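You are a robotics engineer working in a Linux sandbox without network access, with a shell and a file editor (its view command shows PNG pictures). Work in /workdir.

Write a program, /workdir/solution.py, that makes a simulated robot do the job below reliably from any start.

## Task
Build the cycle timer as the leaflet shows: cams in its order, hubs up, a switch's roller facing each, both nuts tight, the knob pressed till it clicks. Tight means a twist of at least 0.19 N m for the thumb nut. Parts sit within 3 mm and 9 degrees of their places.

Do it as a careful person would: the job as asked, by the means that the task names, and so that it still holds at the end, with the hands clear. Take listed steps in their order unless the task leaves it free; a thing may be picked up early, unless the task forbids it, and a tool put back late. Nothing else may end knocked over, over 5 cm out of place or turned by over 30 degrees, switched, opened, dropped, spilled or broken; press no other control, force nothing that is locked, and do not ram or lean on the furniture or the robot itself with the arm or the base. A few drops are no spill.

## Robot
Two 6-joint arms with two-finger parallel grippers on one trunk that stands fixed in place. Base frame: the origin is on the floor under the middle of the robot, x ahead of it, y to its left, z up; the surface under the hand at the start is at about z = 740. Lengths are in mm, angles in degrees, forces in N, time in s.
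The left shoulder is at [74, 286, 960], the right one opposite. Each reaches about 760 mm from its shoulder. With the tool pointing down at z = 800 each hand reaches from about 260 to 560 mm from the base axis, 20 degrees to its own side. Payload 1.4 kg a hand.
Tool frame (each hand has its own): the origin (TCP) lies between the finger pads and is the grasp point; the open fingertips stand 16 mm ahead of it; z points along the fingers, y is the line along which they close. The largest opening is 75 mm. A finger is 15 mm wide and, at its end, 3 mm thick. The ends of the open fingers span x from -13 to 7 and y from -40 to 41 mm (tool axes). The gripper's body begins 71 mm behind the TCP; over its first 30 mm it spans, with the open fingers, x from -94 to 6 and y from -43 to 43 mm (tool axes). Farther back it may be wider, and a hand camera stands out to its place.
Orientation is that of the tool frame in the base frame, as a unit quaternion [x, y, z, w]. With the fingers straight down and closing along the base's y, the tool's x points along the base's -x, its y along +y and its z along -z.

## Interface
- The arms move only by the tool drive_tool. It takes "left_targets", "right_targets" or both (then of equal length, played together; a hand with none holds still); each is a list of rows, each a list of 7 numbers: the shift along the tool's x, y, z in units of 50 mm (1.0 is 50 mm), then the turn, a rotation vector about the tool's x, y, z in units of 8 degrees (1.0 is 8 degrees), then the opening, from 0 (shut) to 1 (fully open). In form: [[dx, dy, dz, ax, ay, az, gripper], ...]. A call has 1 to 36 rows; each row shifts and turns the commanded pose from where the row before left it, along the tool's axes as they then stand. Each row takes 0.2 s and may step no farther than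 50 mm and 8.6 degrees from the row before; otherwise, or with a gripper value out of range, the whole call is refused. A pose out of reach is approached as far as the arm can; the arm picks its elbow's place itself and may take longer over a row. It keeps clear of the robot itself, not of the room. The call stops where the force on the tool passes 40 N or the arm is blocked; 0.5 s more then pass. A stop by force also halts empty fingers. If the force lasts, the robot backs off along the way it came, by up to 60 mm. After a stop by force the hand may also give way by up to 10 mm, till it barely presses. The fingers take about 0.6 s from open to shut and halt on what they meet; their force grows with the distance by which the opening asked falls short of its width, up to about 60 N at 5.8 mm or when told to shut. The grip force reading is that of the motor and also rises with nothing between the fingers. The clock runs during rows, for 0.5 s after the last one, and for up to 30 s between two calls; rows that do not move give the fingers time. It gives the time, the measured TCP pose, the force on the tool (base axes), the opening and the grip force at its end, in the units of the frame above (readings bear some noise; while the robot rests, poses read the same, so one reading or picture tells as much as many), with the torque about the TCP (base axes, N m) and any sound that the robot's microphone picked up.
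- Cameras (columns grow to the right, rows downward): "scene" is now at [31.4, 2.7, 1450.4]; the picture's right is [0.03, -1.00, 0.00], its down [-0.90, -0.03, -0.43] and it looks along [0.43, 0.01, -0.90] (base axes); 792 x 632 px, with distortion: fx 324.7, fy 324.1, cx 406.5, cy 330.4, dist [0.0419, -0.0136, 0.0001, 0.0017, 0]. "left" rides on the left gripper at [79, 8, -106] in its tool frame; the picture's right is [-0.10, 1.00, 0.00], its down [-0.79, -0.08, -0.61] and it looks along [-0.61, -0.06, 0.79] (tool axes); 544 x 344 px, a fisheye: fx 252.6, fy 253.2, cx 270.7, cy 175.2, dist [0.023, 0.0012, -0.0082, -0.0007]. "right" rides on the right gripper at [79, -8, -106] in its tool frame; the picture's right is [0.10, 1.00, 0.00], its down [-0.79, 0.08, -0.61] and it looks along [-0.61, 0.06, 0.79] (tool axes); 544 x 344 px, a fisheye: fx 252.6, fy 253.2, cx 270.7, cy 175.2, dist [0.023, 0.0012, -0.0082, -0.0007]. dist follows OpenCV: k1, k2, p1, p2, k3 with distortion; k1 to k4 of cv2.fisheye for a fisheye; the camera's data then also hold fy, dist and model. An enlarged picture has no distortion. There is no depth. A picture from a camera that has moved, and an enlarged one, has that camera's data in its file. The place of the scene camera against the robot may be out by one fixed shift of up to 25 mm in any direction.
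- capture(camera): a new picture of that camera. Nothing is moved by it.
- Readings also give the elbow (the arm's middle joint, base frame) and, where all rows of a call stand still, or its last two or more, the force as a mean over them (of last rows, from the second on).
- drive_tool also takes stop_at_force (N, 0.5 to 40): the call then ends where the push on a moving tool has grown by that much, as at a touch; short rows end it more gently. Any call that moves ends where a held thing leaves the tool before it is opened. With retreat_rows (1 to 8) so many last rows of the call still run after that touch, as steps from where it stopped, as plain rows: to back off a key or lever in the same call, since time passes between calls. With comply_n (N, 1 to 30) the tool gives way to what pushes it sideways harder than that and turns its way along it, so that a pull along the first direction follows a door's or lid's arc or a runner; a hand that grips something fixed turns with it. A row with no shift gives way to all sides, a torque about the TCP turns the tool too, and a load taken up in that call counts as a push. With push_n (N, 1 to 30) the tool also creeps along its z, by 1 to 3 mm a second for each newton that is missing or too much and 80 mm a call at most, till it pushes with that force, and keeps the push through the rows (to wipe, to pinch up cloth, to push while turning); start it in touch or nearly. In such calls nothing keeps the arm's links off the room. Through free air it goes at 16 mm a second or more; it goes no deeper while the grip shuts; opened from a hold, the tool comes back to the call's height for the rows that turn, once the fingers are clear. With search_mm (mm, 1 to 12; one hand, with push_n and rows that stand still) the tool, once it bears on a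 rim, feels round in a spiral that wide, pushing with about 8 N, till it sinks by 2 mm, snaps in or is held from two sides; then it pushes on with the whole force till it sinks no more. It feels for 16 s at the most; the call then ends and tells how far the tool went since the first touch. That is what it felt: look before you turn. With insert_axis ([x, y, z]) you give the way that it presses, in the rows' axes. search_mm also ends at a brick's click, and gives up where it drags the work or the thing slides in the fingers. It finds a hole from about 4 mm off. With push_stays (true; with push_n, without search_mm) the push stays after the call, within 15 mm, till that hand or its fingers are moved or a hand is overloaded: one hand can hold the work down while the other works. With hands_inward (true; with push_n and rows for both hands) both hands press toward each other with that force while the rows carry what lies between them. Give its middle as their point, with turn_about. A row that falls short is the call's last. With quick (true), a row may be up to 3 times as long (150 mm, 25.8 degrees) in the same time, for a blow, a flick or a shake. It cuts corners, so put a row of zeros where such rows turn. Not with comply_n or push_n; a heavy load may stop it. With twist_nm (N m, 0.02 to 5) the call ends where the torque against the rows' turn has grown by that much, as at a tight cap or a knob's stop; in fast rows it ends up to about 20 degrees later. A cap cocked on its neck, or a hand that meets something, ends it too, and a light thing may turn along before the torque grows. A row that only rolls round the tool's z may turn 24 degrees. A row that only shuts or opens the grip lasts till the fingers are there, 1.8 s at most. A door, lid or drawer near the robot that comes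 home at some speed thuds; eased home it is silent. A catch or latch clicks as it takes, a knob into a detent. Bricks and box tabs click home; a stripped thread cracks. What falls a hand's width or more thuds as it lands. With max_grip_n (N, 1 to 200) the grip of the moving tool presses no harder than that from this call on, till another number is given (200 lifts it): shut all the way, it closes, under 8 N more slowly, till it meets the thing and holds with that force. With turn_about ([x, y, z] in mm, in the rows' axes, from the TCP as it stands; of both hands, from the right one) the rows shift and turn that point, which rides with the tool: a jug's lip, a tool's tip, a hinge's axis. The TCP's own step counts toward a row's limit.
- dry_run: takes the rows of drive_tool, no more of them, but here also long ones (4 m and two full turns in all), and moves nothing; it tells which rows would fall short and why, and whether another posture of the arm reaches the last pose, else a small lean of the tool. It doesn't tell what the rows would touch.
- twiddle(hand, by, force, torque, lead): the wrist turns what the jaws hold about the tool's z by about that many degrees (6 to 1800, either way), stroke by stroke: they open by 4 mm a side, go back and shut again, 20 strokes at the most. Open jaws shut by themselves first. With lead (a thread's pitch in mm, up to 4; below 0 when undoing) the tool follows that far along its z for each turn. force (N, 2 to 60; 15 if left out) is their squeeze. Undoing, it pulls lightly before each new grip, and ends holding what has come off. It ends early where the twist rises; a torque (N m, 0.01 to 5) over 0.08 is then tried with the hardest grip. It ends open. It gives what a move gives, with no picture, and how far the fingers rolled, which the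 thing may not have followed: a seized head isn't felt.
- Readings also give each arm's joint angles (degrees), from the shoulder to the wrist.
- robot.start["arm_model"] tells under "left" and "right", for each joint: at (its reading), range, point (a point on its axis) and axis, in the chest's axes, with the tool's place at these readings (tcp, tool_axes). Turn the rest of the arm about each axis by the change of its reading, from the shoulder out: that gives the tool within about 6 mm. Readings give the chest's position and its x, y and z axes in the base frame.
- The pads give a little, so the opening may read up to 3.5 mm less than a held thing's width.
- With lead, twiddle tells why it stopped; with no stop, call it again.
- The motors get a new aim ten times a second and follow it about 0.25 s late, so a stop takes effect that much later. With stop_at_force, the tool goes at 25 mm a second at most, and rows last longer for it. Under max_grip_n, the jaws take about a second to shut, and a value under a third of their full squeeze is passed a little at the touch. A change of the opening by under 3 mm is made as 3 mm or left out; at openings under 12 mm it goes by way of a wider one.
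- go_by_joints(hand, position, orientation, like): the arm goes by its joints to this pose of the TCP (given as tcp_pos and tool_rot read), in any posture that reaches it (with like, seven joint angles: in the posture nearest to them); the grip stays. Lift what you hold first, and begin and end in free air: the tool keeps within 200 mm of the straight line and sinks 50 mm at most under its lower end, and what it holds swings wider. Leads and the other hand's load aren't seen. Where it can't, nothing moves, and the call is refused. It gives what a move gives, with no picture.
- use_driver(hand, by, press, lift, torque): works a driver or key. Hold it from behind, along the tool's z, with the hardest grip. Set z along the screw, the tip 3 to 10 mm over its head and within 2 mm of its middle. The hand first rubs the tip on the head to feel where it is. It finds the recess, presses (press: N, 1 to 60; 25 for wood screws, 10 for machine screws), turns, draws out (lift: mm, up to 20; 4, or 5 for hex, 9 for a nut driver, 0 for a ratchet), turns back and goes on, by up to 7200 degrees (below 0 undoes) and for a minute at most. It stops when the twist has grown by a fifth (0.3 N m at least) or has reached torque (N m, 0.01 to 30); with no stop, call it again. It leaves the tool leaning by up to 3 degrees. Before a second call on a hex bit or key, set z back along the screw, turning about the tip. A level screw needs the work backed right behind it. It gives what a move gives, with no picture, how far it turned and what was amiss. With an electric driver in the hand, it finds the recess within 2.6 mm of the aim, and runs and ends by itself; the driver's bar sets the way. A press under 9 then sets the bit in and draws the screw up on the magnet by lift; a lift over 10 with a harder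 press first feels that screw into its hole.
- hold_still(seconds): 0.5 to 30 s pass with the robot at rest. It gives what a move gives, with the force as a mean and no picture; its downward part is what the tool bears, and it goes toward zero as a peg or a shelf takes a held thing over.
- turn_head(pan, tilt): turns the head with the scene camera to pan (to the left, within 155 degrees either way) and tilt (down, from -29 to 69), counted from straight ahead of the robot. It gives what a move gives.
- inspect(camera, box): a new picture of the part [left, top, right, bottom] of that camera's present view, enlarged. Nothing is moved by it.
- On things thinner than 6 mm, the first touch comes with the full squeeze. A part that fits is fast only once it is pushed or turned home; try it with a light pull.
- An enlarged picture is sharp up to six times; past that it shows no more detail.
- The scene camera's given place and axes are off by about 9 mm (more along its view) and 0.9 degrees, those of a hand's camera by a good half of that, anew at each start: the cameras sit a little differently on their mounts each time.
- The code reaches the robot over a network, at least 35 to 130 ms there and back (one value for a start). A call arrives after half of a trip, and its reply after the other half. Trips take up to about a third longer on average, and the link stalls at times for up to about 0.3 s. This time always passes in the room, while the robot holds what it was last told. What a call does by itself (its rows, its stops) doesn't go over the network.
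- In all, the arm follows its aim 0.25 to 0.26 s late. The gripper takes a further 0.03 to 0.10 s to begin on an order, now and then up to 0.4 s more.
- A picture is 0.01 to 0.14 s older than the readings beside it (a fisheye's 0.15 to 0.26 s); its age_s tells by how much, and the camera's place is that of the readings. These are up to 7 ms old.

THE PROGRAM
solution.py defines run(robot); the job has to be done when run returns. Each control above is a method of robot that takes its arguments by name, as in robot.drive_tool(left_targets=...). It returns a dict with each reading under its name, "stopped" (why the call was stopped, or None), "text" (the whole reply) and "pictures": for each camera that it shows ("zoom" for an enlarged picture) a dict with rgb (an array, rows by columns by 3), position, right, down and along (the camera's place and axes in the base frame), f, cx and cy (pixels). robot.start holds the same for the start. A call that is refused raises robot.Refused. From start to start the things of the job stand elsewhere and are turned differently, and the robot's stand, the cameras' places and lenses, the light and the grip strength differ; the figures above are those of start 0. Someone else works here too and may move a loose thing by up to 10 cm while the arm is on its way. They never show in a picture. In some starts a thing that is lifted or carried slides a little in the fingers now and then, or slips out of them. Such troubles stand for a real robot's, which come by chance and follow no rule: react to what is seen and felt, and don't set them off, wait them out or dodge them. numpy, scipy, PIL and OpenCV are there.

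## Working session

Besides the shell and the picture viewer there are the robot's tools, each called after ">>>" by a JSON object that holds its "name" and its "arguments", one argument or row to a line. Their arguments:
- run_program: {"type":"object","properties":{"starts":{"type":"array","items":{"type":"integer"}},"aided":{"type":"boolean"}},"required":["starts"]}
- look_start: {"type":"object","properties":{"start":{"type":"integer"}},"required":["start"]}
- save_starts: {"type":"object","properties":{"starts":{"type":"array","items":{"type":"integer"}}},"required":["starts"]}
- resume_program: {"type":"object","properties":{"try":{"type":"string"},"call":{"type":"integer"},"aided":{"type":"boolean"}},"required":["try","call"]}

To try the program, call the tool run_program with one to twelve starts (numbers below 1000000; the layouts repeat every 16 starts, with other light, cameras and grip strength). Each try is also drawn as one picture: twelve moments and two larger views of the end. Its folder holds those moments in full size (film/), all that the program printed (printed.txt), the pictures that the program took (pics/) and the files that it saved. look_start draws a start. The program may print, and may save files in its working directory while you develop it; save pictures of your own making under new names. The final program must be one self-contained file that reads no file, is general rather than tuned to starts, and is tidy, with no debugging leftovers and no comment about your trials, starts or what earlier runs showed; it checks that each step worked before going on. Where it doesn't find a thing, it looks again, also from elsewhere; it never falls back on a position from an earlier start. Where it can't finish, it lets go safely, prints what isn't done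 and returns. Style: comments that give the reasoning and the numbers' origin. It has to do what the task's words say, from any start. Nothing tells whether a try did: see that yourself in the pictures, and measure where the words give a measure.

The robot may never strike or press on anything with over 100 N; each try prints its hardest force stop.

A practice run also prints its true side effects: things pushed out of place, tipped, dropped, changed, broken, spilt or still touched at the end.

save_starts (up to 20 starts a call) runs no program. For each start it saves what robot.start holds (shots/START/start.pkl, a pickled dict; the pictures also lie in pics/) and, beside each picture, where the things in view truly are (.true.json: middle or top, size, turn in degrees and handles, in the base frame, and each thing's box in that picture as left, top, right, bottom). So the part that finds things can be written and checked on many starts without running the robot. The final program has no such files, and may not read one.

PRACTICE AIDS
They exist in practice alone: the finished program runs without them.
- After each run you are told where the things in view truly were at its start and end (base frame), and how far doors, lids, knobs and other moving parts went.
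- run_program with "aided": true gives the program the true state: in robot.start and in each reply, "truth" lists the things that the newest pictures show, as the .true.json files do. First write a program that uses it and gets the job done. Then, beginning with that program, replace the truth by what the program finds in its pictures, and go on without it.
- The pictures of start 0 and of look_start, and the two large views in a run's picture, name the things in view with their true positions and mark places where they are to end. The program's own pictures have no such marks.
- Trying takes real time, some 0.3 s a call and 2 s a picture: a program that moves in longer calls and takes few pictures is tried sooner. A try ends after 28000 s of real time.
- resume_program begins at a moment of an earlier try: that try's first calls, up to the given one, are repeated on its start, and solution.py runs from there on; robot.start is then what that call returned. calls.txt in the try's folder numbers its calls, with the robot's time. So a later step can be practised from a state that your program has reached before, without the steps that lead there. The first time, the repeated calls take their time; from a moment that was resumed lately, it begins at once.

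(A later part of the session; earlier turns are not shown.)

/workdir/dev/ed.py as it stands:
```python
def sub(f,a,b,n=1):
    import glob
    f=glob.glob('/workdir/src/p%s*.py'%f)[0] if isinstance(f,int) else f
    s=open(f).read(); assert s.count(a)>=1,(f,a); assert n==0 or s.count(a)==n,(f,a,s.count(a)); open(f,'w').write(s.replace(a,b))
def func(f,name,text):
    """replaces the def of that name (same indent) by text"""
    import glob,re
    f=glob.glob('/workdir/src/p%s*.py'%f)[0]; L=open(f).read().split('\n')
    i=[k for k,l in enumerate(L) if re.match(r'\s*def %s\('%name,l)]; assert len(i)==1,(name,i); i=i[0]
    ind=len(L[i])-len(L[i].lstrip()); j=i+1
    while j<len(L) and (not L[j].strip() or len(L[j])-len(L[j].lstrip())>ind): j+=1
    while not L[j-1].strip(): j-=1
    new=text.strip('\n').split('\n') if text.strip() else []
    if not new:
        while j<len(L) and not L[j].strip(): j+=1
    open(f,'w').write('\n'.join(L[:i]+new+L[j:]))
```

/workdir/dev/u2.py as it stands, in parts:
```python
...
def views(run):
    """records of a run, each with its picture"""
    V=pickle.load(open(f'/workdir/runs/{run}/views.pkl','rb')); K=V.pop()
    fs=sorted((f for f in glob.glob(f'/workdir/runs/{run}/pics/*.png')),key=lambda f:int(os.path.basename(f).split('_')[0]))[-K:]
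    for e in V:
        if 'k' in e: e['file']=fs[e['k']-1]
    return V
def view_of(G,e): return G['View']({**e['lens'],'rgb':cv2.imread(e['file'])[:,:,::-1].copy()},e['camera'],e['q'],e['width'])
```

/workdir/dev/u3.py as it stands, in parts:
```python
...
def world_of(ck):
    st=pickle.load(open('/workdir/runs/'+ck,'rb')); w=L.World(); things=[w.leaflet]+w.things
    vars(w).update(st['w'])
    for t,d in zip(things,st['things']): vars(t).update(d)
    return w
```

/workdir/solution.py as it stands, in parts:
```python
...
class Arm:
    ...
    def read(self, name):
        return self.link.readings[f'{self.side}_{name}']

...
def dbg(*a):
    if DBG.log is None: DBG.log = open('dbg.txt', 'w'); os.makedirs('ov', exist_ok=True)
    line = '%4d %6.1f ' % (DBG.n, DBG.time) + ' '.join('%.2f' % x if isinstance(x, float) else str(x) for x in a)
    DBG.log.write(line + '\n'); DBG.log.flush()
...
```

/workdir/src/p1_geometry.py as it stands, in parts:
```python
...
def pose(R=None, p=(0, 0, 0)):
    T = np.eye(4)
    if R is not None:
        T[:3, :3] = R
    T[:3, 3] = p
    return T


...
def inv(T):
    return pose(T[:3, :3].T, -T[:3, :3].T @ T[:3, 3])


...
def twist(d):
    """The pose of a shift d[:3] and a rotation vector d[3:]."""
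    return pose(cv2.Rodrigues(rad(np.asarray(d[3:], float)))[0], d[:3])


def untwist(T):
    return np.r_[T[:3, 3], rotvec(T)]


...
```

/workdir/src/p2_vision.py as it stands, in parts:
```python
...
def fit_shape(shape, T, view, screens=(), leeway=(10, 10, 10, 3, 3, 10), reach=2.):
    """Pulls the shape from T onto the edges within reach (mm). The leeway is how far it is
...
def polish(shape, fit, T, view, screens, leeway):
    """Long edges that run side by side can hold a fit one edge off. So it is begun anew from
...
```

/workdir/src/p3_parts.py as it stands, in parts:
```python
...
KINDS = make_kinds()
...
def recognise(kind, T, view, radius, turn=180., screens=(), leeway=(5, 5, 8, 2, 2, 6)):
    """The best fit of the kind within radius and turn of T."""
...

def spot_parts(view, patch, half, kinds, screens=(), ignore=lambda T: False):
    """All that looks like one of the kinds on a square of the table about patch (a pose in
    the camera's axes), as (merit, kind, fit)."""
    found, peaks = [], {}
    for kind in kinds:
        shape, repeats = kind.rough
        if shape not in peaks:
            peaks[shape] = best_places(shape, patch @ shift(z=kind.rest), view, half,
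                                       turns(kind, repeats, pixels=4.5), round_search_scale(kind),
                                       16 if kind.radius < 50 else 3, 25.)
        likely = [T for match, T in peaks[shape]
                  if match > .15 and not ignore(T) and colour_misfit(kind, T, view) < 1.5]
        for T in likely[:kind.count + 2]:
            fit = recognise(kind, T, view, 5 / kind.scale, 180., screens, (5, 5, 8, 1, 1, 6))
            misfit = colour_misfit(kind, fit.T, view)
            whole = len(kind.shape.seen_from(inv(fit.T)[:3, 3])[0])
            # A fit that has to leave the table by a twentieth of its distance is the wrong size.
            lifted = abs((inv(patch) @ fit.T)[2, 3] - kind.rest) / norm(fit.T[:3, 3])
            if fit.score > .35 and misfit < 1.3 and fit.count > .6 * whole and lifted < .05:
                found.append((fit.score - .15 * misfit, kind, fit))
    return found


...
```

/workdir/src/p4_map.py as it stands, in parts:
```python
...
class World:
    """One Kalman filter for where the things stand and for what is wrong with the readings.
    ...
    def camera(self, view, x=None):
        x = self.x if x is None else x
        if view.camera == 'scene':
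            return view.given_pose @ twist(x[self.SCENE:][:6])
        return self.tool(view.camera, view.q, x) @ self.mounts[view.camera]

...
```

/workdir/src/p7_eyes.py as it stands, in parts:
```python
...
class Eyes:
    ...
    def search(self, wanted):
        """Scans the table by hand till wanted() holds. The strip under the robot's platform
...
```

```bash
cd /workdir; sed -n 40,72p runs/021_start11/dbg.txt | cut -c1-130; ls runs/021_start11/pics/*.png | sed -n 16,32p | tr '\n' ' '; cat dev/m.py
```

```text
  19   41.5 learn frame left score 0.83 surprise 2.0 [ 3.04  3.73  0.14  0.9  -0.61  0.14]
  20   42.8 route (0, 0, 4, 4) 0.00
  22   47.0 fit measure switch score 0.66 n 298 misfit 0.39 spread [3.13 3.76 3.06 0.45 0.43 1.66]
  22   47.0 learn switch left score 0.66 surprise 1.6 [ 4.59 -2.77 -0.03 -0.14  0.29  0.  ]
  23   48.1 route (0, 1, 6, 6) 0.00
  25   50.6 fit measure red cam score 0.80 n 334 misfit 0.16 spread [4.32 3.36 2.79 0.41 0.47 2.43]
  25   50.6 learn red cam left score 0.80 surprise 1.7 [ 5.14  1.4  -2.05 -0.15  0.41  1.02]
  26   51.7 route (0, 0, 6, 6) 0.00
  28   54.2 fit spot dial score 0.98 n 172 0.89 [151.2  450.04 740.92] -64.48
  28   54.2 learn dial left score 0.98 surprise 0.4 [ 0.   -0.    1.57  0.15 -0.18  0.  ]
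  29   55.9 route (0, 0, 5, 5) 0.00
  31   57.9 fit spot ratchet wheel score 0.61 n 346 0.55 [179.64 192.66 740.26] -50.23
  31   57.9 learn ratchet wheel left score 0.61 surprise 0.2 [ 0.   -0.    0.87 -0.   -0.06 -0.  ]
  32   59.3 route (0, 0, 5, 5) 0.00
  35   62.4 route (0, 0, 5, 5) 0.00
  37   67.5 route (0, 0, 1, 1) 0.00
  39   74.9 fit fingers score 0.89 n 179 [ 2.06 -1.76  2.79  0.1   0.09  0.01]
  40   74.9 fit measure frame score 0.44 n 848 misfit 0.00 spread [29.57 23.42 30.84  3.61  3.69  4.1 ]
  40   74.9 learn frame right score 0.44 surprise 2.4 [25.47 23.32 -0.55  0.91 -0.62  1.23]
  41   76.6 route (0, 0, 5, 5) 0.00
  43   80.6 fit measure frame score 0.45 n 757 misfit 0.00 spread [3.09 2.58 4.62 0.87 0.67 0.57]
  43   80.6 learn frame right score 0.45 surprise 6.4 [-8.42 -9.01 -1.3   1.41 -0.73 -0.61]
  44   81.8 route (0, 0, 5, 5) 0.00
  46   87.7 fit measure switch score 0.60 n 313 misfit 0.45 spread [2.72 3.03 1.63 0.42 0.4  1.61]
  46   87.7 learn switch right score 0.60 surprise 3.6 [-1.57 -7.33  6.26 -0.1   0.25 -1.46]
  47   88.8 route (0, 0, 5, 5) 0.00
  49   92.0 fit measure switch score 0.17 n 295 misfit 1.15 spread [2.13 2.21 1.42 0.39 0.37 0.84]
  49   92.0 fit measure switch score 0.62 n 296 misfit 0.36 spread [2.13 2.21 1.42 0.39 0.37 0.84]
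  49   92.0 learn switch right score 0.62 surprise 5.0 [-9.81  2.62  2.52 -0.51 -0.35 -0.82]
  50   93.4 route (0, 0, 7, 7) 0.00
  53   96.1 route (0, 0, 3, 3) 0.00
  55  101.8 route (0, 0, 1, 1) 0.00
  58  105.7 route (0, 0, 5, 5) 0.00
runs/021_start11/pics/024_zoom.png runs/021_start11/pics/028_zoom.png runs/021_start11/pics/032_zoom.png runs/021_start11/pics/036_zoom.png runs/021_start11/pics/039_zoom.png runs/021_start11/pics/043_zoom.png runs/021_start11/pics/050_zoom.png runs/021_start11/pics/051_zoom.png runs/021_start11/pics/055_zoom.png runs/021_start11/pics/059_zoom.png runs/021_start11/pics/062_zoom.png runs/021_start11/pics/066_zoom.png runs/021_start11/pics/072_zoom.png runs/021_start11/pics/076_zoom.png runs/021_start11/pics/079_zoom.png runs/021_start11/pics/085_zoom.png runs/021_start11/pics/089_zoom.png """m.py RUN [w=400] [cols=3] pattern...  -> pics/a.png"""
import sys,glob,os
from util import montage,cv2
a=sys.argv[2:]; o=dict(x.split('=') for x in a if '=' in x); fs=[]
for p in a:
    if '=' not in p: fs+=sorted(glob.glob('/workdir/runs/%s/%s'%(sys.argv[1],p if '/' in p else 'ov/'+(p.zfill(4)+'*' if p.isdigit() else '*'+p+'*'))))
import numpy as np
def sq(i):
    n=max(i.shape[:2]); z=np.zeros((n,n,3),np.uint8); z[:i.shape[0],:i.shape[1]]=i; return z
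ims=[cv2.imread(f)[:,:,::-1] for f in fs]
if len({i.shape for i in ims})>1: ims=[sq(i) for i in ims]
montage(ims,'a',min(len(ims),int(o.get('cols',3))),int(o.get('w',400)),[os.path.basename(f)[:-4] for f in fs]); print(len(fs))
```

```bash
cd /workdir/dev; python3 m.py 021_start11 cols=3 w=500 pics/036_zoom.png 40 43 | tail -1
```

```text
3
```

View /workdir/pics/a.png

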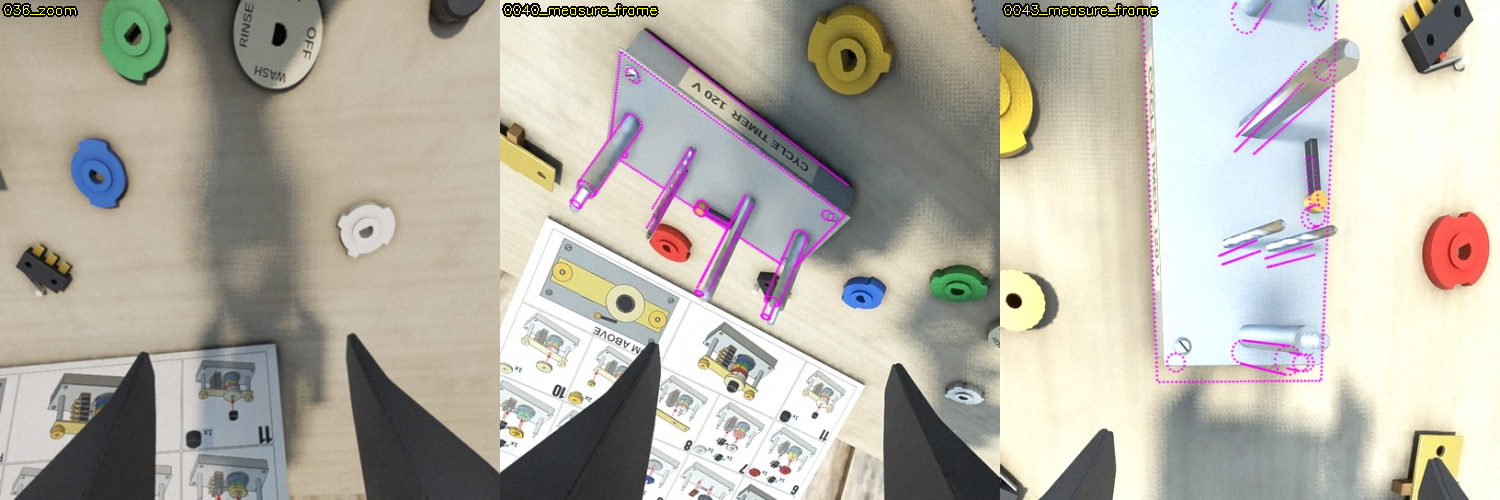

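```bash
cd /workdir; cat src/p2_vision.py; cat dev/u3.py; cat dev/t37.py
```

```text
# ---------------------------------------------------------------------------- pictures

FAINT = .06     # a step in brightness, as a share of the brightness, that is still an edge


def to_pixels(lens, points):
    """Projects points given in the camera's axes, by OpenCV's lens models."""
    x, y, z = np.moveaxis(np.asarray(points, float), -1, 0)
    k = lens.get('dist')
    if lens.get('model') == 'fisheye':
        r = np.maximum(np.hypot(x, y), 1e-9)
        t = np.arctan2(r, z)
        s = t * (1 + k[0] * t ** 2 + k[1] * t ** 4 + k[2] * t ** 6 + k[3] * t ** 8) / r
        a, b = x * s, y * s
    else:
        z = np.maximum(z, 1e-3)
        a, b = x / z, y / z
        if lens.get('model'):
            r2 = np.minimum(a * a + b * b, 3.)
            s = 1 + k[0] * r2 + k[1] * r2 ** 2 + k[4] * r2 ** 3
            a, b = (a * s + 2 * k[2] * a * b + k[3] * (r2 + 2 * a * a),
                    b * s + k[2] * (r2 + 2 * b * b) + 2 * k[3] * a * b)
    return np.stack([lens['cx'] + lens['f'] * a, lens['cy'] + lens.get('fy', lens['f']) * b], -1)


def sample(image, uv):
    uv = uv.astype(np.float32)
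    return cv2.remap(image, uv[..., 0], uv[..., 1], cv2.INTER_LINEAR)


def edge_tensor(rgb, blur):
    """Colour gradients as (xx, xy, yy), relative to the light so that shade counts alike."""
    image = cv2.GaussianBlur(rgb.astype(np.float32), (0, 0), blur)
    light = cv2.GaussianBlur(image.max(2), (0, 0), 3 * blur) + 40
    gx, gy = cv2.Sobel(image, cv2.CV_32F, 1, 0), cv2.Sobel(image, cv2.CV_32F, 0, 1)
    gain = (float(np.hypot(blur, 1.)) * 2.5 / 8 / light) ** 2   # a sharp step reads its height
    return np.stack([(gx * gx).sum(2), (gx * gy).sum(2), (gy * gy).sum(2)], 2) * gain[..., None]


def edge_field(rgb, valid, spread=1.):
    """Edges as unit vectors of twice their angle: clutter then averages out."""
    J = edge_tensor(rgb, 1.)
    strength = J[..., 0] + J[..., 2] + (1.5 * FAINT) ** 2
    field = np.stack([J[..., 0] - J[..., 2], 2 * J[..., 1]], 2) * (valid / strength)[..., None]
    return cv2.GaussianBlur(field.astype(np.float32), (0, 0), spread)


class View:
    """A picture, with the camera that took it and the readings of that moment."""

    def __init__(self, picture, camera, q=None, width=None):
        self.lens, self.rgb, self.f = picture, picture['rgb'], picture['f']
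        self.camera, self.q, self.width = camera, q, width
        axes = np.stack([picture['right'], picture['down'], picture['along']], 1)
        self.given_pose = pose(nearest_rotation(axes), picture['position'])
        self.tensors = {}

    def pixels(self, points):
        return to_pixels(self.lens, points)

    def inside(self, uv, margin=3):
        size = np.array(self.rgb.shape[1::-1])
        return ((uv > margin) & (uv < size - 1 - margin)).all(-1)

    def colours(self, points):
        uv = self.pixels(points)
        return sample(self.rgb, uv[None])[0][self.inside(uv, 0)].astype(float)

    def from_above(self, T, z, half, scale):
        """The plane at height z over T, as a square map with scale pixels to the mm."""
        steps = np.arange(-int(half * scale), int(half * scale) + 1) / scale
        x, y = np.meshgrid(steps, steps)
        uv = self.pixels(apply(T, np.stack([x, y, np.full_like(x, z)], -1)))
        shrink = self.f / norm(T[:3, 3]) / scale
        rgb = cv2.GaussianBlur(self.rgb, (0, 0), .4 * shrink) if shrink > 1.3 else self.rgb
        return sample(rgb, uv), self.inside(uv, 3 + 2 * shrink)

    def nearest_edges(self, uv, normal, sigma):
        """Along each normal, the offset and strength of the likeliest edge."""
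        blur = 1. if sigma < 3.5 else 2.
        if blur not in self.tensors:
            self.tensors[blur] = edge_tensor(self.rgb, blur)
        step = blur / 2
        count = int(np.ceil(2.5 * sigma / step)) + 1
        offsets = np.arange(-count, count + 1) * step
        J = sample(self.tensors[blur], uv[:, None] + offsets[:, None] * normal[:, None])
        nx, ny = normal[:, :1], normal[:, 1:]
        power = np.maximum(J[..., 0] * nx * nx + 2 * J[..., 1] * nx * ny + J[..., 2] * ny * ny, 1e-12)
        g = np.sqrt(power)
        aligned = (power / (J[..., 0] + J[..., 2] + 1e-9)) ** 3
        merit = (power / (power + FAINT ** 2) * aligned * g ** .25)[:, 1:-1]
        merit = merit * ((g[:, 1:-1] >= g[:, :-2]) & (g[:, 1:-1] > g[:, 2:]))
        best = np.argmax(merit * np.exp(-.5 * (offsets[1:-1] / sigma) ** 2), 1)
        row = np.arange(len(uv))
        a, b, c = g[row, best], g[row, best + 1], g[row, best + 2]
        summit = np.clip(.5 * (a - c) / np.minimum(a - 2 * b + c, -1e-9), -1, 1)
        return offsets[best + 1] + step * summit, merit[row, best]


# ---------------------------------------------------------------------------- edge models

def arc(radius, start=0., end=360., count=None, at=(0., 0.)):
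    angles = rad(np.linspace(start, end, count or max(3, round((end - start) / 8)),
                             endpoint=end - start < 360))
    return radius * np.stack([np.cos(angles), np.sin(angles)], 1) + at


def rect(x0, x1, y0, y1):
    return np.array([[x0, y0], [x1, y0], [x1, y1], [x0, y1]], float)


def level(xy, z):
    return np.c_[xy, np.full(len(xy), z)]


class Shape:
    """The edges that a thing shows, as weighted points, and the convex lumps that hide."""

    def __init__(self, top, gap=1.2):
        self.top, self.gap = top, gap       # top: the height of the face that shows best
        self.points, self.tangents, self.weights = np.zeros((0, 3)), np.zeros((0, 3)), np.zeros(0)
        self.lumps, self.limbs = [], []

    def edge(self, corners, closed=False, weight=1., gap=None):
        corners = np.asarray(corners, float)
        if closed:
            corners = np.vstack([corners, corners[:1]])
        legs = np.diff(corners, axis=0)
        lengths = norm(legs, axis=1)
        run = np.r_[0, np.cumsum(lengths)]
        count = max(1, round(run[-1] / (gap or self.gap)))
        at = (np.arange(count) + .5) * run[-1] / count
        leg = np.searchsorted(run, at) - 1
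        tangents = legs[leg] / lengths[leg, None]
        self.points = np.vstack([self.points, corners[leg] + tangents * (at - run[leg])[:, None]])
        self.tangents = np.vstack([self.tangents, tangents])
        self.weights = np.r_[self.weights, np.full(count, weight)]

    def circle(self, radius, z, at=(0., 0.), weight=1., gap=None):
        self.edge(level(arc(radius, at=at), z), True, weight, gap or min(self.gap, radius / 2))

    def lump(self, corners):
        planes = np.unique(ConvexHull(corners).equations.round(5), axis=0).astype(np.float32)
        centre = np.mean(corners, axis=0)
        self.lumps.append((planes, centre, norm(corners - centre, axis=1).max()))

    def prism(self, xy, z0, z1):
        self.lump(np.vstack([level(xy, z0), level(xy, z1)]))

    def block(self, xy, z0, z1, foot=.6):
        self.edge(level(xy, z1), True)
        if foot:
            self.edge(level(xy, z0), True, foot)
            for corner in xy:
                self.edge([[*corner, z0], [*corner, z1]], weight=foot)
        self.prism(xy, z0, z1)

    def limb(self, radius, z0, z1, at=(0., 0.), start=0., end=360.):
        """The outline of a round side, whose place depends on where the eye is."""
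        count = max(1, round((z1 - z0) / self.gap))
        self.limbs.append((at, radius, z0 + (np.arange(count) + .5) * (z1 - z0) / count, start, end))

    def rod(self, radius, z0, z1, at=(0., 0.), top=1., foot=.5):
        for z, weight in ((z1, top), (z0, foot)):
            if weight:
                self.circle(radius, z, at, weight)
        self.limb(radius, z0, z1, at)
        self.prism(arc(radius, count=24 if radius > 8 else 10, at=at), z0, z1)

    def hides(self, points, eye, grow=-.12):
        """Which of the points have a lump between them and the eye."""
        hidden = np.zeros(len(points), bool)
        rays = eye - points
        rays /= norm(rays, axis=1)[:, None]
        for planes, centre, radius in self.lumps:
            aside = centre - points
            miss = (aside ** 2).sum(1) - np.maximum((aside * rays).sum(1), 0) ** 2
            near = np.flatnonzero((miss < (radius + 2 * abs(grow)) ** 2) & ~hidden)
            a = points[near].astype(np.float32) @ planes[:, :3].T + (planes[:, 3] - grow)
            b = (planes[:, :3] @ eye + planes[:, 3] - grow).astype(np.float32)
            t = a / (a - b + 1e-9)
            enter = np.where(a > 0, np.where(b < 0, t, 2), 0).max(1)
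            hidden[near] = enter < np.where((a <= 0) & (b > 0), t, 1).min(1)
        return hidden

    def seen_from(self, eye, thin=1):
        """Points, tangents and weights of the edges that the shape itself leaves in view."""
        points, tangents, weights = [self.points], [self.tangents], [self.weights]
        for at, radius, z, start, end in self.limbs:
            dx, dy = eye[:2] - at
            if np.hypot(dx, dy) < 1.5 * radius:
                continue
            for side in (1, -1):
                angle = np.arctan2(dy, dx) + side * np.arccos(radius / np.hypot(dx, dy))
                if (deg(angle) - start) % 360 <= end - start:
                    xy = radius * np.array([np.cos(angle), np.sin(angle)]) + at
                    points.append(np.c_[np.tile(xy, (len(z), 1)), z])
                    tangents.append(np.tile([0, 0, 1.], (len(z), 1)))
                    weights.append(np.ones(len(z)))
        edges = [np.concatenate(a)[::thin] for a in (points, tangents, weights)]
        shown = ~self.hides(edges[0], eye)
        return [a[shown] for a in edges]

    def stencil(self, eye, yaw, scale):
        """The edge field of the turned shape in a map of the plane of its top."""
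        points, tangents, weights = self.seen_from(rz(-yaw) @ eye)
        points, tangents = points @ rz(yaw).T, tangents @ rz(yaw).T

        def drop(p):
            return (eye + (p - eye) * ((self.top - eye[2]) / (p[:, 2:] - eye[2])))[:, :2]
        xy = drop(points)
        along = (drop(points + .1 * tangents) - xy) / .1
        weights = weights * np.minimum(norm(along, axis=1), 1)
        angle = 2 * np.arctan2(along[:, 0], -along[:, 1])
        half = int(np.ceil(abs(xy).max() * scale))
        column, row = (np.round(xy * scale).astype(int) + half).T
        stencil = np.zeros((2 * half + 1, 2 * half + 1, 2), np.float32)
        np.add.at(stencil, (row, column),
                  np.stack([np.cos(angle), np.sin(angle)], 1) * (weights / weights.sum())[:, None])
        return stencil


def visible_edges(shape, T, view, screens=()):
    """The edges of the shape at T (in the camera's axes) that the picture should show.
    A screen is (shape, pose, margin) of something that may stand in front."""
    edges = shape.seen_from(inv(T)[:3, 3])
    placed = apply(T, edges[0])
    shown = (placed[:, 2] > 10) & view.inside(view.pixels(placed))
    for screen, at, margin in screens:
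        back = inv(at)
        shown[shown] = ~screen.hides(apply(back, placed[shown]), back[:3, 3], margin)
    return [a[shown] for a in edges]


def edge_normals(view, T, points, tangents):
    """Pixels and normals of the edges, and how little each is foreshortened (0 to 1)."""
    placed = apply(T, points)
    uv = view.pixels(placed)
    along = view.pixels(placed + .1 * tangents @ T[:3, :3].T) - uv
    length = norm(along, axis=1) + 1e-9
    normal = np.stack([along[:, 1], -along[:, 0]], 1) / length[:, None]
    return uv, normal, np.clip(length * placed[:, 2] / view.f / .1, 0, 1)


def fit_shape(shape, T, view, screens=(), leeway=(10, 10, 10, 3, 3, 10), reach=2.):
    """Pulls the shape from T onto the edges within reach (mm). The leeway is how far it is
    likely to be from T, in its own axes. The score is the share of its edges found."""
    prior, start = np.diag(1 / np.square(leeway)), T
    sigma, sigmas = reach * view.f / norm(T[:3, 3]) / 2, [1.2, 1., 1.]
    while sigma > 1.2:
        sigmas.insert(-3, sigma)
        sigma *= .7
    for turn, sigma in enumerate(sigmas):
        if turn % 3 == 0:
            points, tangents, weights = visible_edges(shape, T, view, screens)
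        if len(points) < 20:
            return SimpleNamespace(T=start, score=0., count=0, info=np.zeros((6, 6)))
        uv, normal, facing = edge_normals(view, T, points, tangents)
        offset, strength = view.nearest_edges(uv, normal, sigma)
        J = np.stack([((view.pixels(apply(T @ twist(d), points)) - uv) * normal).sum(1) / .01
                      for d in .01 * np.eye(6)], 1)
        home, step = untwist(inv(T) @ start), np.zeros(6)
        for _ in range(5):      # reweighted, so that stray edges lose their say
            w = weights * facing * strength / (1 + ((offset - J @ step) / (.6 * sigma)) ** 2) ** 2
            w /= 4 * sigma ** 2
            info = J.T @ (J * w[:, None])
            step = np.linalg.solve(info + prior, J.T @ (w * offset) + prior @ home)
        T = T @ twist(step)
    found = np.minimum(strength / .5, 1) * np.exp(-.5 * ((offset - J @ step) / .9) ** 2)
    return SimpleNamespace(T=T, info=info, count=len(points),
                           score=np.average(found, weights=weights * facing + 1e-9))


def polish(shape, fit, T, view, screens, leeway):
    """Long edges that run side by side can hold a fit one edge off. So it is begun anew from
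    T and from a little to each side of where it got to, and the best is kept."""
    found = pose(T[:3, :3] @ rz(yaw_of(inv(T) @ fit.T)), apply(T, (inv(T) @ fit.T)[:3, 3] * (1, 1, 0)))
    starts = [T] + [found @ shift(*step) for step in np.vstack([np.eye(3), -np.eye(3)]) * 2.5]
    return max(fit, *(fit_shape(shape, start, view, screens, leeway, 2.) for start in starts),
               key=lambda fit: fit.score)


def best_places(shape, T, view, radius, yaws, scale=1.5, count=3, apart=4.):
    """Tries the shape at all shifts up to radius and all the yaws from T; gives the best
    few as (score, pose), no two of them nearer than apart and turned alike."""
    eye = inv(T)[:3, 3]
    stencils = [shape.stencil(eye, yaw, scale) for yaw in yaws]
    reach, rim = int(radius * scale), max(map(len, stencils)) // 2
    field = edge_field(*view.from_above(T, shape.top, (reach + rim + .5) / scale, scale))
    peaks = []
    for yaw, stencil in zip(yaws, stencils):
        cut = slice(rim - len(stencil) // 2, len(field) - rim + len(stencil) // 2)
        scores = cv2.matchTemplate(field[cut, cut], stencil, cv2.TM_CCORR)
        for _ in range(count if apart > 10 else 1):
            _, score, _, spot = cv2.minMaxLoc(scores)
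            peaks.append((score, (spot[0] - reach) / scale, (spot[1] - reach) / scale, yaw))
            cv2.circle(scores, spot, int(apart * scale), -1, -1)
    kept = []
    for score, x, y, yaw in sorted(peaks, reverse=True):
        if len(kept) < count and all(np.hypot(x - k[1], y - k[2]) > apart or
                                     (apart <= 10 and abs(wrap(yaw - k[3])) > 15) for k in kept):
            kept.append((score, x, y, yaw))
    return [(score, T @ pose(rz(yaw), (x, y, 0))) for score, x, y, yaw in kept]


import sys,pickle,numpy as np,types
from u2 import *
G=lib(); L=types.SimpleNamespace(**G)
def world_of(ck):
    st=pickle.load(open('/workdir/runs/'+ck,'rb')); w=L.World(); things=[w.leaflet]+w.things
    vars(w).update(st['w'])
    for t,d in zip(things,st['things']): vars(t).update(d)
    return w
"""replays the frame fits of a step: t37.py RUN CK [closed]"""
from u3 import *
from types import SimpleNamespace as NS
G=L.fit_shape.__globals__; G['dbg']=lambda *a:None; last={}
G['dbg_fit']=lambda name,view,shape,fit,screens=(),*m: last.update(fit=fit,view=view,shape=shape,screens=screens)
def replay(run,ck,closed,show=None):
    st=pickle.load(open(f'/workdir/runs/{run}/ck{ck:02d}.pkl','rb')); w=world_of(f'{run}/ck{ck:02d}.pkl')
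    try: end=pickle.load(open(f'/workdir/runs/{run}/ck{ck+1:02d}.pkl','rb'))['n']
    except OSError: end=1e9
    if closed: w.frame.kind=L.CLOSED_FRAME
    arms={s:NS(side=s,load=None,held=None,looks=9) for s in L.SIDE}; eyes=L.Eyes(None,w,arms)
    V=[e for e in views(run) if st['n']<e['n']<=end]; out=[]
    for e in V:
        if not e['name'].startswith('load'): continue
        fr=[f for f in V if f['n'] in (e['n'],e['n']+1) and f['name']=='measure frame']
        if not fr: continue
        arm=arms[e['camera']]; arm.load=[t for t in w.named(e['name'][5:]) if t.seat is None][0]; arm.load.mapped=False
        arm.held=w.mounts[arm.side]@e['T']; v=view_of(G,fr[0])
        seen=eyes.measure(arm,w.frame,v); fit=last['fit']
        rel=(L.inv(fit.T)@e['T'])[:3,3]; rel0=(L.inv(fr[-1]['T'])@e['T'])[:3,3]
        kf=(L.inv(w.place(w.frame))@w.camera(v)@e['T'])[:3,3]
        out.append(np.r_[e['n'],fit.score,fit.count,rel,rel0-rel,kf-rel])
    return np.array(out)
if __name__=='__main__':
    for run,ck in (('020_start0',15),('020_start12',16),('020_start9',15),('020_start9',16),('020_start0',16),('020_start12',15),('020_start0',13),('020_start9',14),('020_start12',14)):
      for closed in (1,):
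        o=replay(run,ck,closed); print(run,ck,closed,len(o),'score',o[:,1].mean().round(2),o[:,1].min().round(2),'n',o[:,2].mean().round(),'last',o[-1,3:6],'old-new',o[:,6:9].mean(0),'kf-new sd',o[:,9:].std(0),o[:,9:].mean(0))
```

```bash
cd /workdir; for r in runs/015_* runs/020_* runs/021_*; do echo -n "$r: "; awk '/fit fingers/{k=9} k>0 && /learn/{printf "%s:%s/%s ", substr($4,1,3), $(NF-8)=="score"?$(NF-7):"", ""; } {k--}' /dev/null; python3 - $r <<'E'
import sys,re
L=open(sys.argv[1]+'/dbg.txt').read().split('\n')
k=0;o=''
for l in L:
    if 'fit fingers' in l: k=4; o+=' | '
    m=re.search(r'learn (.*) (left|right) score (\S+) surprise (\S+)',l)
    if m and k>0: k-=1; o+='%s %s %s/%s, '%(m[2][0],m[1][:3],m[3],m[4])
print(o)
E
done; diff <(grep -A22 "def measure(self" runs/021_start11/solution.py) <(grep -A22 "def measure(self" src/p7_eyes.py)
```

```text
runs/015_start1:  | l fra 0.72/1.8, l fra 0.81/2.1, l swi 0.77/1.3, l yel 0.87/0.6,  | r fra 0.56/1.8, r fra 0.75/3.0, r swi 0.80/1.7, r swi 0.75/2.2, 
runs/015_start12:  | r fra 0.78/2.2, r fra 0.66/2.0, r swi 0.70/2.3, r swi 0.63/1.6,  | l fra 0.67/1.2, l fra 0.80/1.7, l swi 0.71/0.9, l whi 0.79/1.9, 
runs/015_start3:  | l fra 0.68/1.7, l fra 0.79/0.8, l red 0.81/1.6, l swi 0.75/1.2,  | r fra 0.79/0.8, r fra 0.70/2.1, r swi 0.69/1.7, r swi 0.76/1.1, 
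runs/015_start6:  | r fra 0.80/2.1, r fra 0.84/1.6, r swi 0.76/0.7, r swi 0.75/1.1,  | l fra 0.75/1.5, l fra 0.85/1.0, l whi 0.85/0.8, l swi 0.70/1.7, 
runs/020_start0:  | r fra 0.74/2.2, r fra 0.68/2.2, r swi 0.68/1.8, r swi 0.76/2.3,  | l fra 0.84/1.6, l fra 0.78/1.3, l gre 0.89/2.1, l red 0.89/0.9, 
runs/020_start12:  | r fra 0.78/2.2, r fra 0.66/1.5, r swi 0.69/2.6, r swi 0.67/1.4,  | l fra 0.67/1.3, l fra 0.81/1.9, l swi 0.73/1.0, l whi 0.73/1.4, 
runs/020_start4:  | r fra 0.44/2.5, r fra 0.49/4.7, r spa 0.87/4.4, r swi 0.59/4.0,  | l fra 0.74/0.9, l fra 0.80/2.3, l spa 0.87/2.6, l swi 0.72/1.2, 
runs/020_start9:  | r fra 0.81/1.6, r fra 0.80/1.8, r swi 0.78/2.1, r swi 0.68/1.0,  | l fra 0.73/2.8, l fra 0.85/2.8, l blu 0.85/2.4, l top 0.79/4.3, 
runs/021_start0:  | r fra 0.63/2.0, r fra 0.77/1.8, r swi 0.69/1.1, r swi 0.75/1.4, 
runs/021_start11:  | l fra 0.70/1.4, l fra 0.83/2.0, l swi 0.66/1.6, l red 0.80/1.7,  | r fra 0.44/2.4, r fra 0.45/6.4, r swi 0.60/3.6, r swi 0.62/5.0, 
runs/021_start14:  | l fra 0.79/1.8, l fra 0.76/1.9, l swi 0.83/0.6, l swi 0.64/1.3,  | r fra 0.78/1.4, r fra 0.76/1.0, r swi 0.74/1.2, r swi 0.65/1.4, 
runs/021_start2: 
```

```bash
cd /workdir/dev; cat u2.py | head -40; cat > t45.py <<'E'
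from u3 import *
import time
G=L.fit_shape.__globals__; G['dbg']=lambda *a:None
from types import SimpleNamespace as NS
rng=np.random.default_rng(0)
for run in ('021_start11','020_start4'):
    V=[e for e in views(run)]
    for i,e in enumerate(V):
        if e['name']=='fingers' and e['camera']=='right':
            f=V[i+1]; v=view_of(G,f); sh=L.KINDS['frame'].shape
            leeway=np.r_[5,5,60,7,7,6]
            best=L.fit_shape(sh,f['T'],v,(),leeway,2.)
            print(run,f['n'],f['score'],best.score, L.inv(f['T'])[:3,3])
            for k in range(60):
                d=rng.normal(size=6)*(4,4,4,2,2,2)
                g=L.fit_shape(sh,best.T@L.twist(d),v,(),leeway,3.)
                if g.score>best.score+.01: best=g; print(k,round(g.score,2),L.untwist(L.inv(f['T'])@g.T).round(1))
E
python3 t45.py
```

```text
from util import load,pic,montage,pickle,np,cv2,glob,os
import time,sys
def lib(*names):
    ns={}; fs=sorted(glob.glob('/workdir/src/p*.py'))
    for f in fs:
        if not names or os.path.basename(f)[:2] in names: exec(compile(open(f).read(),f,'exec'),ns)
    np.set_printoptions(precision=2,suppress=True,linewidth=170)
    return {k:v for k,v in ns.items() if not k.startswith('__')}
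def overlay(G,view,shape,T,screens=(),im=None,col=(255,0,255),scale=1):
    im=cv2.resize(view.rgb,None,fx=scale,fy=scale,interpolation=cv2.INTER_CUBIC) if im is None else im
    P=G['visible_edges'](shape,T,view,screens)[0]; uv=(view.pixels(G['apply'](T,P))+.5)*scale-.5
    for u,v in uv: cv2.circle(im,(int(u*16),int(v*16)),10,col,-1,cv2.LINE_AA,4)
    return im
SURVEYS=[('007' if s<24 else '008')+'_start%d'%s for s in range(16,32)]
NAME={'timer frame':'frame','cycle dial':'dial','switch spacer':'spacer','micro switch':'switch'}
def views(run):
    """records of a run, each with its picture"""
    V=pickle.load(open(f'/workdir/runs/{run}/views.pkl','rb')); K=V.pop()
    fs=sorted((f for f in glob.glob(f'/workdir/runs/{run}/pics/*.png')),key=lambda f:int(os.path.basename(f).split('_')[0]))[-K:]
    for e in V:
        if 'k' in e: e['file']=fs[e['k']-1]
    return V
def view_of(G,e): return G['View']({**e['lens'],'rgb':cv2.imread(e['file'])[:,:,::-1].copy()},e['camera'],e['q'],e['width'])
021_start11 40 0.4360003942073712 0.4573590560638133 [  -8.9  -262.29  235.73]
0 0.47 [ 0.4 -3.2  2.8  0.3 -1.6 -0.8]
3 0.58 [-1.1 -6.   7.3  2.2 -1.5 -0.9]
17 0.76 [-1.3 -8.7  7.2 -0.7 -1.4 -1.4]
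020_start4 16 0.4438350629039068 0.4386820431946605 [ 245.11 -188.26  193.5 ]
27 0.51 [ 2.3 -1.8  5.5  1.8  1.8 -0.8]
30 0.69 [ 5.  -4.3 11.9  2.2  2.8 -1.5]
```

```bash
cd /workdir/dev; cat > t46.py <<'E'
from u3 import *
import time
G=L.fit_shape.__globals__; G['dbg']=lambda *a:None
rng=np.random.default_rng(0); kind=L.KINDS['frame']; sh=kind.shape
leeway=np.r_[5,5,60,7,7,6]
def climb(fit,v,leeway):
    for _ in range(4):
        starts=[L.pose(fit.T[:3,:3],k*fit.T[:3,3]) for k in (.95,.975,1.025,1.05)]+[fit.T@L.twist(d) for d in np.vstack([np.eye(6),-np.eye(6)])*2.5]
        new=max((L.fit_shape(sh,s,v,(),leeway,3.) for s in starts),key=lambda f:f.score)
        if new.score<fit.score+.02: break
        fit=new
    return fit
for run in sys.argv[1:]:
    V=views(run)
    for i,e in enumerate(V):
        if e['name']=='fingers':
            f=V[i+1]; v=view_of(G,f); w=world_of(run+'/'+sorted(os.path.basename(x) for x in glob.glob(f'/workdir/runs/{run}/ck*'))[-1])
            best=climb(L.fit_shape(sh,f['T'],v,(),leeway,2.),v,leeway)
            w0=L.World(); out=[]; t0=time.time()
            for k in range(6):
                x=w0.x+rng.normal(size=len(w0.x))*np.sqrt(np.diag(w0.P))*.8
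                E=L.inv(w.camera(v,x))@w.camera(v,w0.x)@best.T
                a=L.recognise(kind,E,v,50,12,(),leeway); b=L.polish(sh,a,E,v,(),leeway); c=climb(b,v,leeway)
                out.append('%.2f/%.2f/%.2f'%(a.score,b.score,c.score))
            print(run,e['camera'],'%.2f %.2f'%(f['score'],best.score),' '.join(out),'%.1fs'%((time.time()-t0)/6),flush=True)
E
(python3 t46.py 021_start11 020_start4 021_start14 > /tmp/a.txt &  python3 t46.py 020_start0 020_start12 020_start9 > /tmp/b.txt; wait); cat /tmp/a.txt /tmp/b.txt
```

```text
021_start11 left 0.70 0.70 0.52/0.52/0.70 0.70/0.70/0.70 0.69/0.69/0.69 0.52/0.52/0.70 0.69/0.69/0.69 0.70/0.70/0.70 0.4s
021_start11 right 0.44 0.76 0.24/0.24/0.24 0.74/0.74/0.74 0.41/0.42/0.76 0.76/0.76/0.76 0.39/0.39/0.39 0.24/0.26/0.40 0.5s
020_start4 right 0.44 0.69 0.35/0.35/0.35 0.51/0.53/0.69 0.29/0.33/0.70 0.68/0.70/0.70 0.24/0.25/0.25 0.36/0.36/0.69 0.6s
020_start4 left 0.74 0.71 0.47/0.57/0.71 0.35/0.35/0.39 0.71/0.71/0.71 0.22/0.22/0.37 0.71/0.71/0.71 0.71/0.71/0.71 0.4s
021_start14 left 0.79 0.74 0.74/0.74/0.74 0.74/0.74/0.74 0.41/0.42/0.74 0.74/0.74/0.74 0.74/0.74/0.74 0.40/0.40/0.74 0.4s
021_start14 right 0.78 0.78 0.78/0.78/0.78 0.36/0.37/0.78 0.78/0.78/0.78 0.20/0.20/0.25 0.40/0.41/0.78 0.18/0.18/0.21 0.6s
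020_start0 right 0.74 0.73 0.25/0.28/0.38 0.39/0.39/0.39 0.44/0.44/0.74 0.30/0.30/0.36 0.44/0.44/0.73 0.22/0.22/0.22 0.6s
020_start0 left 0.84 0.82 0.82/0.82/0.82 0.44/0.44/0.82 0.82/0.82/0.82 0.46/0.46/0.82 0.82/0.82/0.82 0.22/0.22/0.25 0.5s
020_start12 right 0.78 0.76 0.36/0.37/0.76 0.41/0.71/0.76 0.50/0.50/0.76 0.41/0.44/0.76 0.28/0.28/0.34 0.39/0.39/0.39 0.6s
020_start12 left 0.67 0.68 0.68/0.68/0.68 0.36/0.38/0.38 0.68/0.68/0.68 0.15/0.15/0.15 0.68/0.68/0.68 0.68/0.68/0.68 0.3s
020_start9 right 0.81 0.80 0.28/0.30/0.80 0.38/0.53/0.80 0.40/0.40/0.80 0.29/0.31/0.80 0.46/0.46/0.80 0.80/0.80/0.80 0.6s
020_start9 left 0.73 0.73 0.58/0.73/0.73 0.73/0.73/0.73 0.39/0.39/0.50 0.41/0.41/0.50 0.73/0.73/0.73 0.40/0.40/0.73 0.5s
```

```bash
cd /workdir/dev; cat > e50.py <<'E'
from ed import *
sub(3,'''def spot_parts(''','''def recognise_blindly(kind, T, view, screens):
    """For a camera whose pose is still off by centimetres and degrees. The search is made at
    several ranges, and its best fit is then nudged every way till it gets no better."""
    leeway = (5, 5, 60, 7, 7, 6)

    def ranged(T, factors):
        return [pose(T[:3, :3], factor * T[:3, 3]) for factor in factors]
    fit = max((recognise(kind, start, view, 80., 14., screens, leeway)
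               for start in ranged(T, np.arange(.82, 1.2, .045))), key=lambda fit: fit.score)
    while True:
        starts = ranged(fit.T, (.95, .975, 1.025, 1.05))
        starts += [fit.T @ twist(nudge) for nudge in np.vstack([np.eye(6), -np.eye(6)]) * 2.5]
        nudged = max((fit_shape(kind.shape, start, view, screens, leeway, 3.) for start in starts),
                     key=lambda fit: fit.score)
        if nudged.score < fit.score + .02:
            return fit
        fit = nudged


def spot_parts(''')
E
python3 e50.py; sed -i 's/a=L.recognise(kind,E.*/c=L.recognise_blindly(kind,E,v,())/; s/out.append(.*/out.append("%.2f"%c.score)/' t46.py
(python3 t46.py 021_start11 020_start4 021_start14 > /tmp/a.txt &  python3 t46.py 020_start0 020_start12 020_start9 > /tmp/b.txt; wait); cat /tmp/a.txt /tmp/b.txt
```

```text
021_start11 left 0.70 0.70 0.69 0.70 0.69 0.70 0.70 0.70 1.0s
021_start11 right 0.44 0.76 0.76 0.76 0.76 0.76 0.76 0.76 1.2s
020_start4 right 0.44 0.69 0.69 0.69 0.68 0.68 0.69 0.68 1.5s
020_start4 left 0.74 0.71 0.71 0.71 0.71 0.71 0.71 0.71 1.0s
021_start14 left 0.79 0.74 0.74 0.74 0.74 0.74 0.74 0.74 0.9s
021_start14 right 0.78 0.78 0.78 0.78 0.78 0.43 0.79 0.28 1.2s
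020_start0 right 0.74 0.73 0.74 0.73 0.73 0.73 0.74 0.74 1.2s
020_start0 left 0.84 0.82 0.82 0.82 0.82 0.82 0.82 0.82 1.1s
020_start12 right 0.78 0.76 0.76 0.76 0.76 0.76 0.30 0.76 1.1s
020_start12 left 0.67 0.68 0.68 0.68 0.68 0.68 0.68 0.68 1.0s
020_start9 right 0.81 0.80 0.80 0.80 0.80 0.79 0.80 0.80 1.2s
020_start9 left 0.73 0.73 0.73 0.73 0.73 0.73 0.73 0.73 1.0s
```

```bash
cd /workdir/dev; cat t20.py; cat ../src/p1_geometry.py | sed -n 60,152p
```

```text
from u2 import *
G=lib('p1','p2','p3','p4','p5'); globals().update(G)
LAY=pickle.load(open('layouts.pkl','rb'))
LEAF={0:(590,105,28),1:(659,111,8),2:(677,-47,-26),3:(647,136,4),4:(725,120,2),5:(693,120,1),6:(587,147,1),7:(616,153,-2),8:(624,172,-3),9:(632,81,-4),10:(660,235,11),11:(514,426,46),12:(700,100,0),13:(593,81,10),14:(545,241,31),15:(655,83,4)}
for n in map(int,sys.argv[1:]):
    t0=time.time(); w=World(); w.found_at=[]
    for t in LAY[n]:
        th=next(x for x in w.named(NAME.get(t['name'],t['name'])) if not x.mapped); W=pose(rz(t['yaw']),[*t['centre'][:2],740])
        w.put(th,W@shift(3) if th.name=='switch' else W); w.found_at.append(t['centre'][:2])
        if th.name=='top plate': w.sticks=[W@shift(36),W@shift(-36)]
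    w.put(w.leaflet,leaflet_pose(*LEAF[n],740)); s=''
    for name,seat in seats_in_order([c+' cam' for c in CAM_LOBES]):
        c=[x for x in w.named(name) if x.mapped and x.seat is None]
        if not c:
            if name!='thumb nut': continue
            th=w.named(name)[1]; w.put(th,shift(300,150))
        else: th=min(c,key=lambda x:norm(w.place(x)[:2,3]-[300,150]))
        s+=' '+name[:2]+':'
        for leg in range(4):
            p=plan(w,th,seat)
            if p is None:
                t1=time.time()
                try: side,touch,way=plan_dragging(w,th)
                except Trouble: s+='NONE%s'%w.place(th)[:2,3].round(); break
                s+='DRAG%s%s+%s t%.0f %.0fs '%(side[0],w.place(th)[:2,3].round(),way.round(),180-tilt_of(touch),time.time()-t1); w.put(th,shift(*way)@w.place(th)); continue
            s+=p[1][0]+('%d/%d'%p[2].tilt if abs(p[2].tilt[0])>20 or abs(p[2].tilt[1])>5 else '')
            if p[3] is None:
                s+='(%d)'%p[0] if p[0]>20 else ''; break
            w.put(th,p[3]); s+='>'
        th.seat=seat.pose; th.mapped=False
    print(n,'%.0fs'%(time.time()-t0),s)

def apply(T, points):
    return np.asarray(points) @ T[:3, :3].T + T[:3, 3]


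def rotvec(R):
    return Rotation.from_matrix(R[:3, :3]).as_rotvec(degrees=True)


def twist(d):
    """The pose of a shift d[:3] and a rotation vector d[3:]."""
    return pose(cv2.Rodrigues(rad(np.asarray(d[3:], float)))[0], d[:3])


def untwist(T):
    return np.r_[T[:3, 3], rotvec(T)]


def wrap(angle):
    return (angle + 180) % 360 - 180


def yaw_of(T):
    return deg(np.arctan2(T[1, 0], T[0, 0]))


def tilt_of(T):
    return deg(np.arccos(np.clip(T[2, 2], -1, 1)))


def nearest_rotation(M):
    U, _, V = np.linalg.svd(M)
    return U @ V


def pointing_down(yaw, pitch=0., roll=0.):
    """The tool's orientation; with yaw 0 its camera is on the robot's side, and a
    positive pitch tips the fingers away from the camera."""
    return rz(yaw) @ ry(180 - pitch) @ rx(roll)


# ---------------------------------------------------------------------------- kinematics
# The links are those of robot.start["arm_model"], written out so that the inverse is in
# closed form. q is: base, shoulder, elbow, wrist pitch, wrist swing, roll.

SIDE = {'left': 1, 'right': -1}
UPPER_ARM, FOREARM, WRIST, ELBOW_BEND = 264., 252.2, 74., 13.76
WRIST_TO_TCP = np.array([44., 0, 166.3])
Q_LOW = np.array([-148., -88, 2, -88, -88, -118])
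Q_HIGH = np.array([148., 118, 175, 88, 88, 118])


def arm_base(side):
    return np.array([60., 300 * SIDE[side], 960])


def link_angles(q):
    return rad([q[1], q[1] + q[2] - ELBOW_BEND, q[1] + q[2] + q[3]])


def forward(side, q):
    a, links, turn = link_angles(q), np.array([UPPER_ARM, FOREARM, WRIST]), rz(q[0])
    wrist = arm_base(side) + turn @ [20 + links @ np.sin(a), 0, links @ np.cos(a)]
    R = turn @ ry(q[1] + q[2] + q[3]) @ rx(-q[4]) @ rz(q[5])
    return pose(R, wrist + R @ WRIST_TO_TCP)


def inverse(side, T):
    """Joint angles for one pose or a stack of poses; NaN where out of reach."""
    R = T[..., :3, :3]
    wrist = T[..., :3, 3] - R @ WRIST_TO_TCP - arm_base(side)
    base = np.arctan2(wrist[..., 1], wrist[..., 0])
    c, s = np.cos(base)[..., None], np.sin(base)[..., None]
    ahead, across = c * R[..., 0, :] + s * R[..., 1, :], c * R[..., 1, :] - s * R[..., 0, :]
    pitch = np.arctan2(ahead[..., 2], R[..., 2, 2]) % (2 * np.pi)
    out = np.hypot(wrist[..., 0], wrist[..., 1]) - 20 - WRIST * np.sin(pitch)
    up = wrist[..., 2] - WRIST * np.cos(pitch)
    k = (out ** 2 + up ** 2 - UPPER_ARM ** 2 - FOREARM ** 2) / (2 * UPPER_ARM * FOREARM)
    bend = np.arccos(np.where(abs(k) <= 1, k, np.nan))
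    shoulder = np.arctan2(out, up) - np.arctan2(FOREARM * np.sin(bend),
                                                UPPER_ARM + FOREARM * np.cos(bend))
    elbow = bend + rad(ELBOW_BEND)
    return deg(np.stack([base, shoulder, elbow, pitch - shoulder - elbow,
                         np.arcsin(np.clip(across[..., 2], -1, 1)),
                         np.arctan2(across[..., 0], across[..., 1])], -1))


def joint_margin(q):
    """Degrees to the nearest joint limit; the stretched elbow counts as one."""
    room = np.minimum(np.minimum(q - Q_LOW, Q_HIGH - q).min(-1), (q[..., 2] - ELBOW_BEND - 8) / 3)
    return np.nan_to_num(room, nan=-90.)
```

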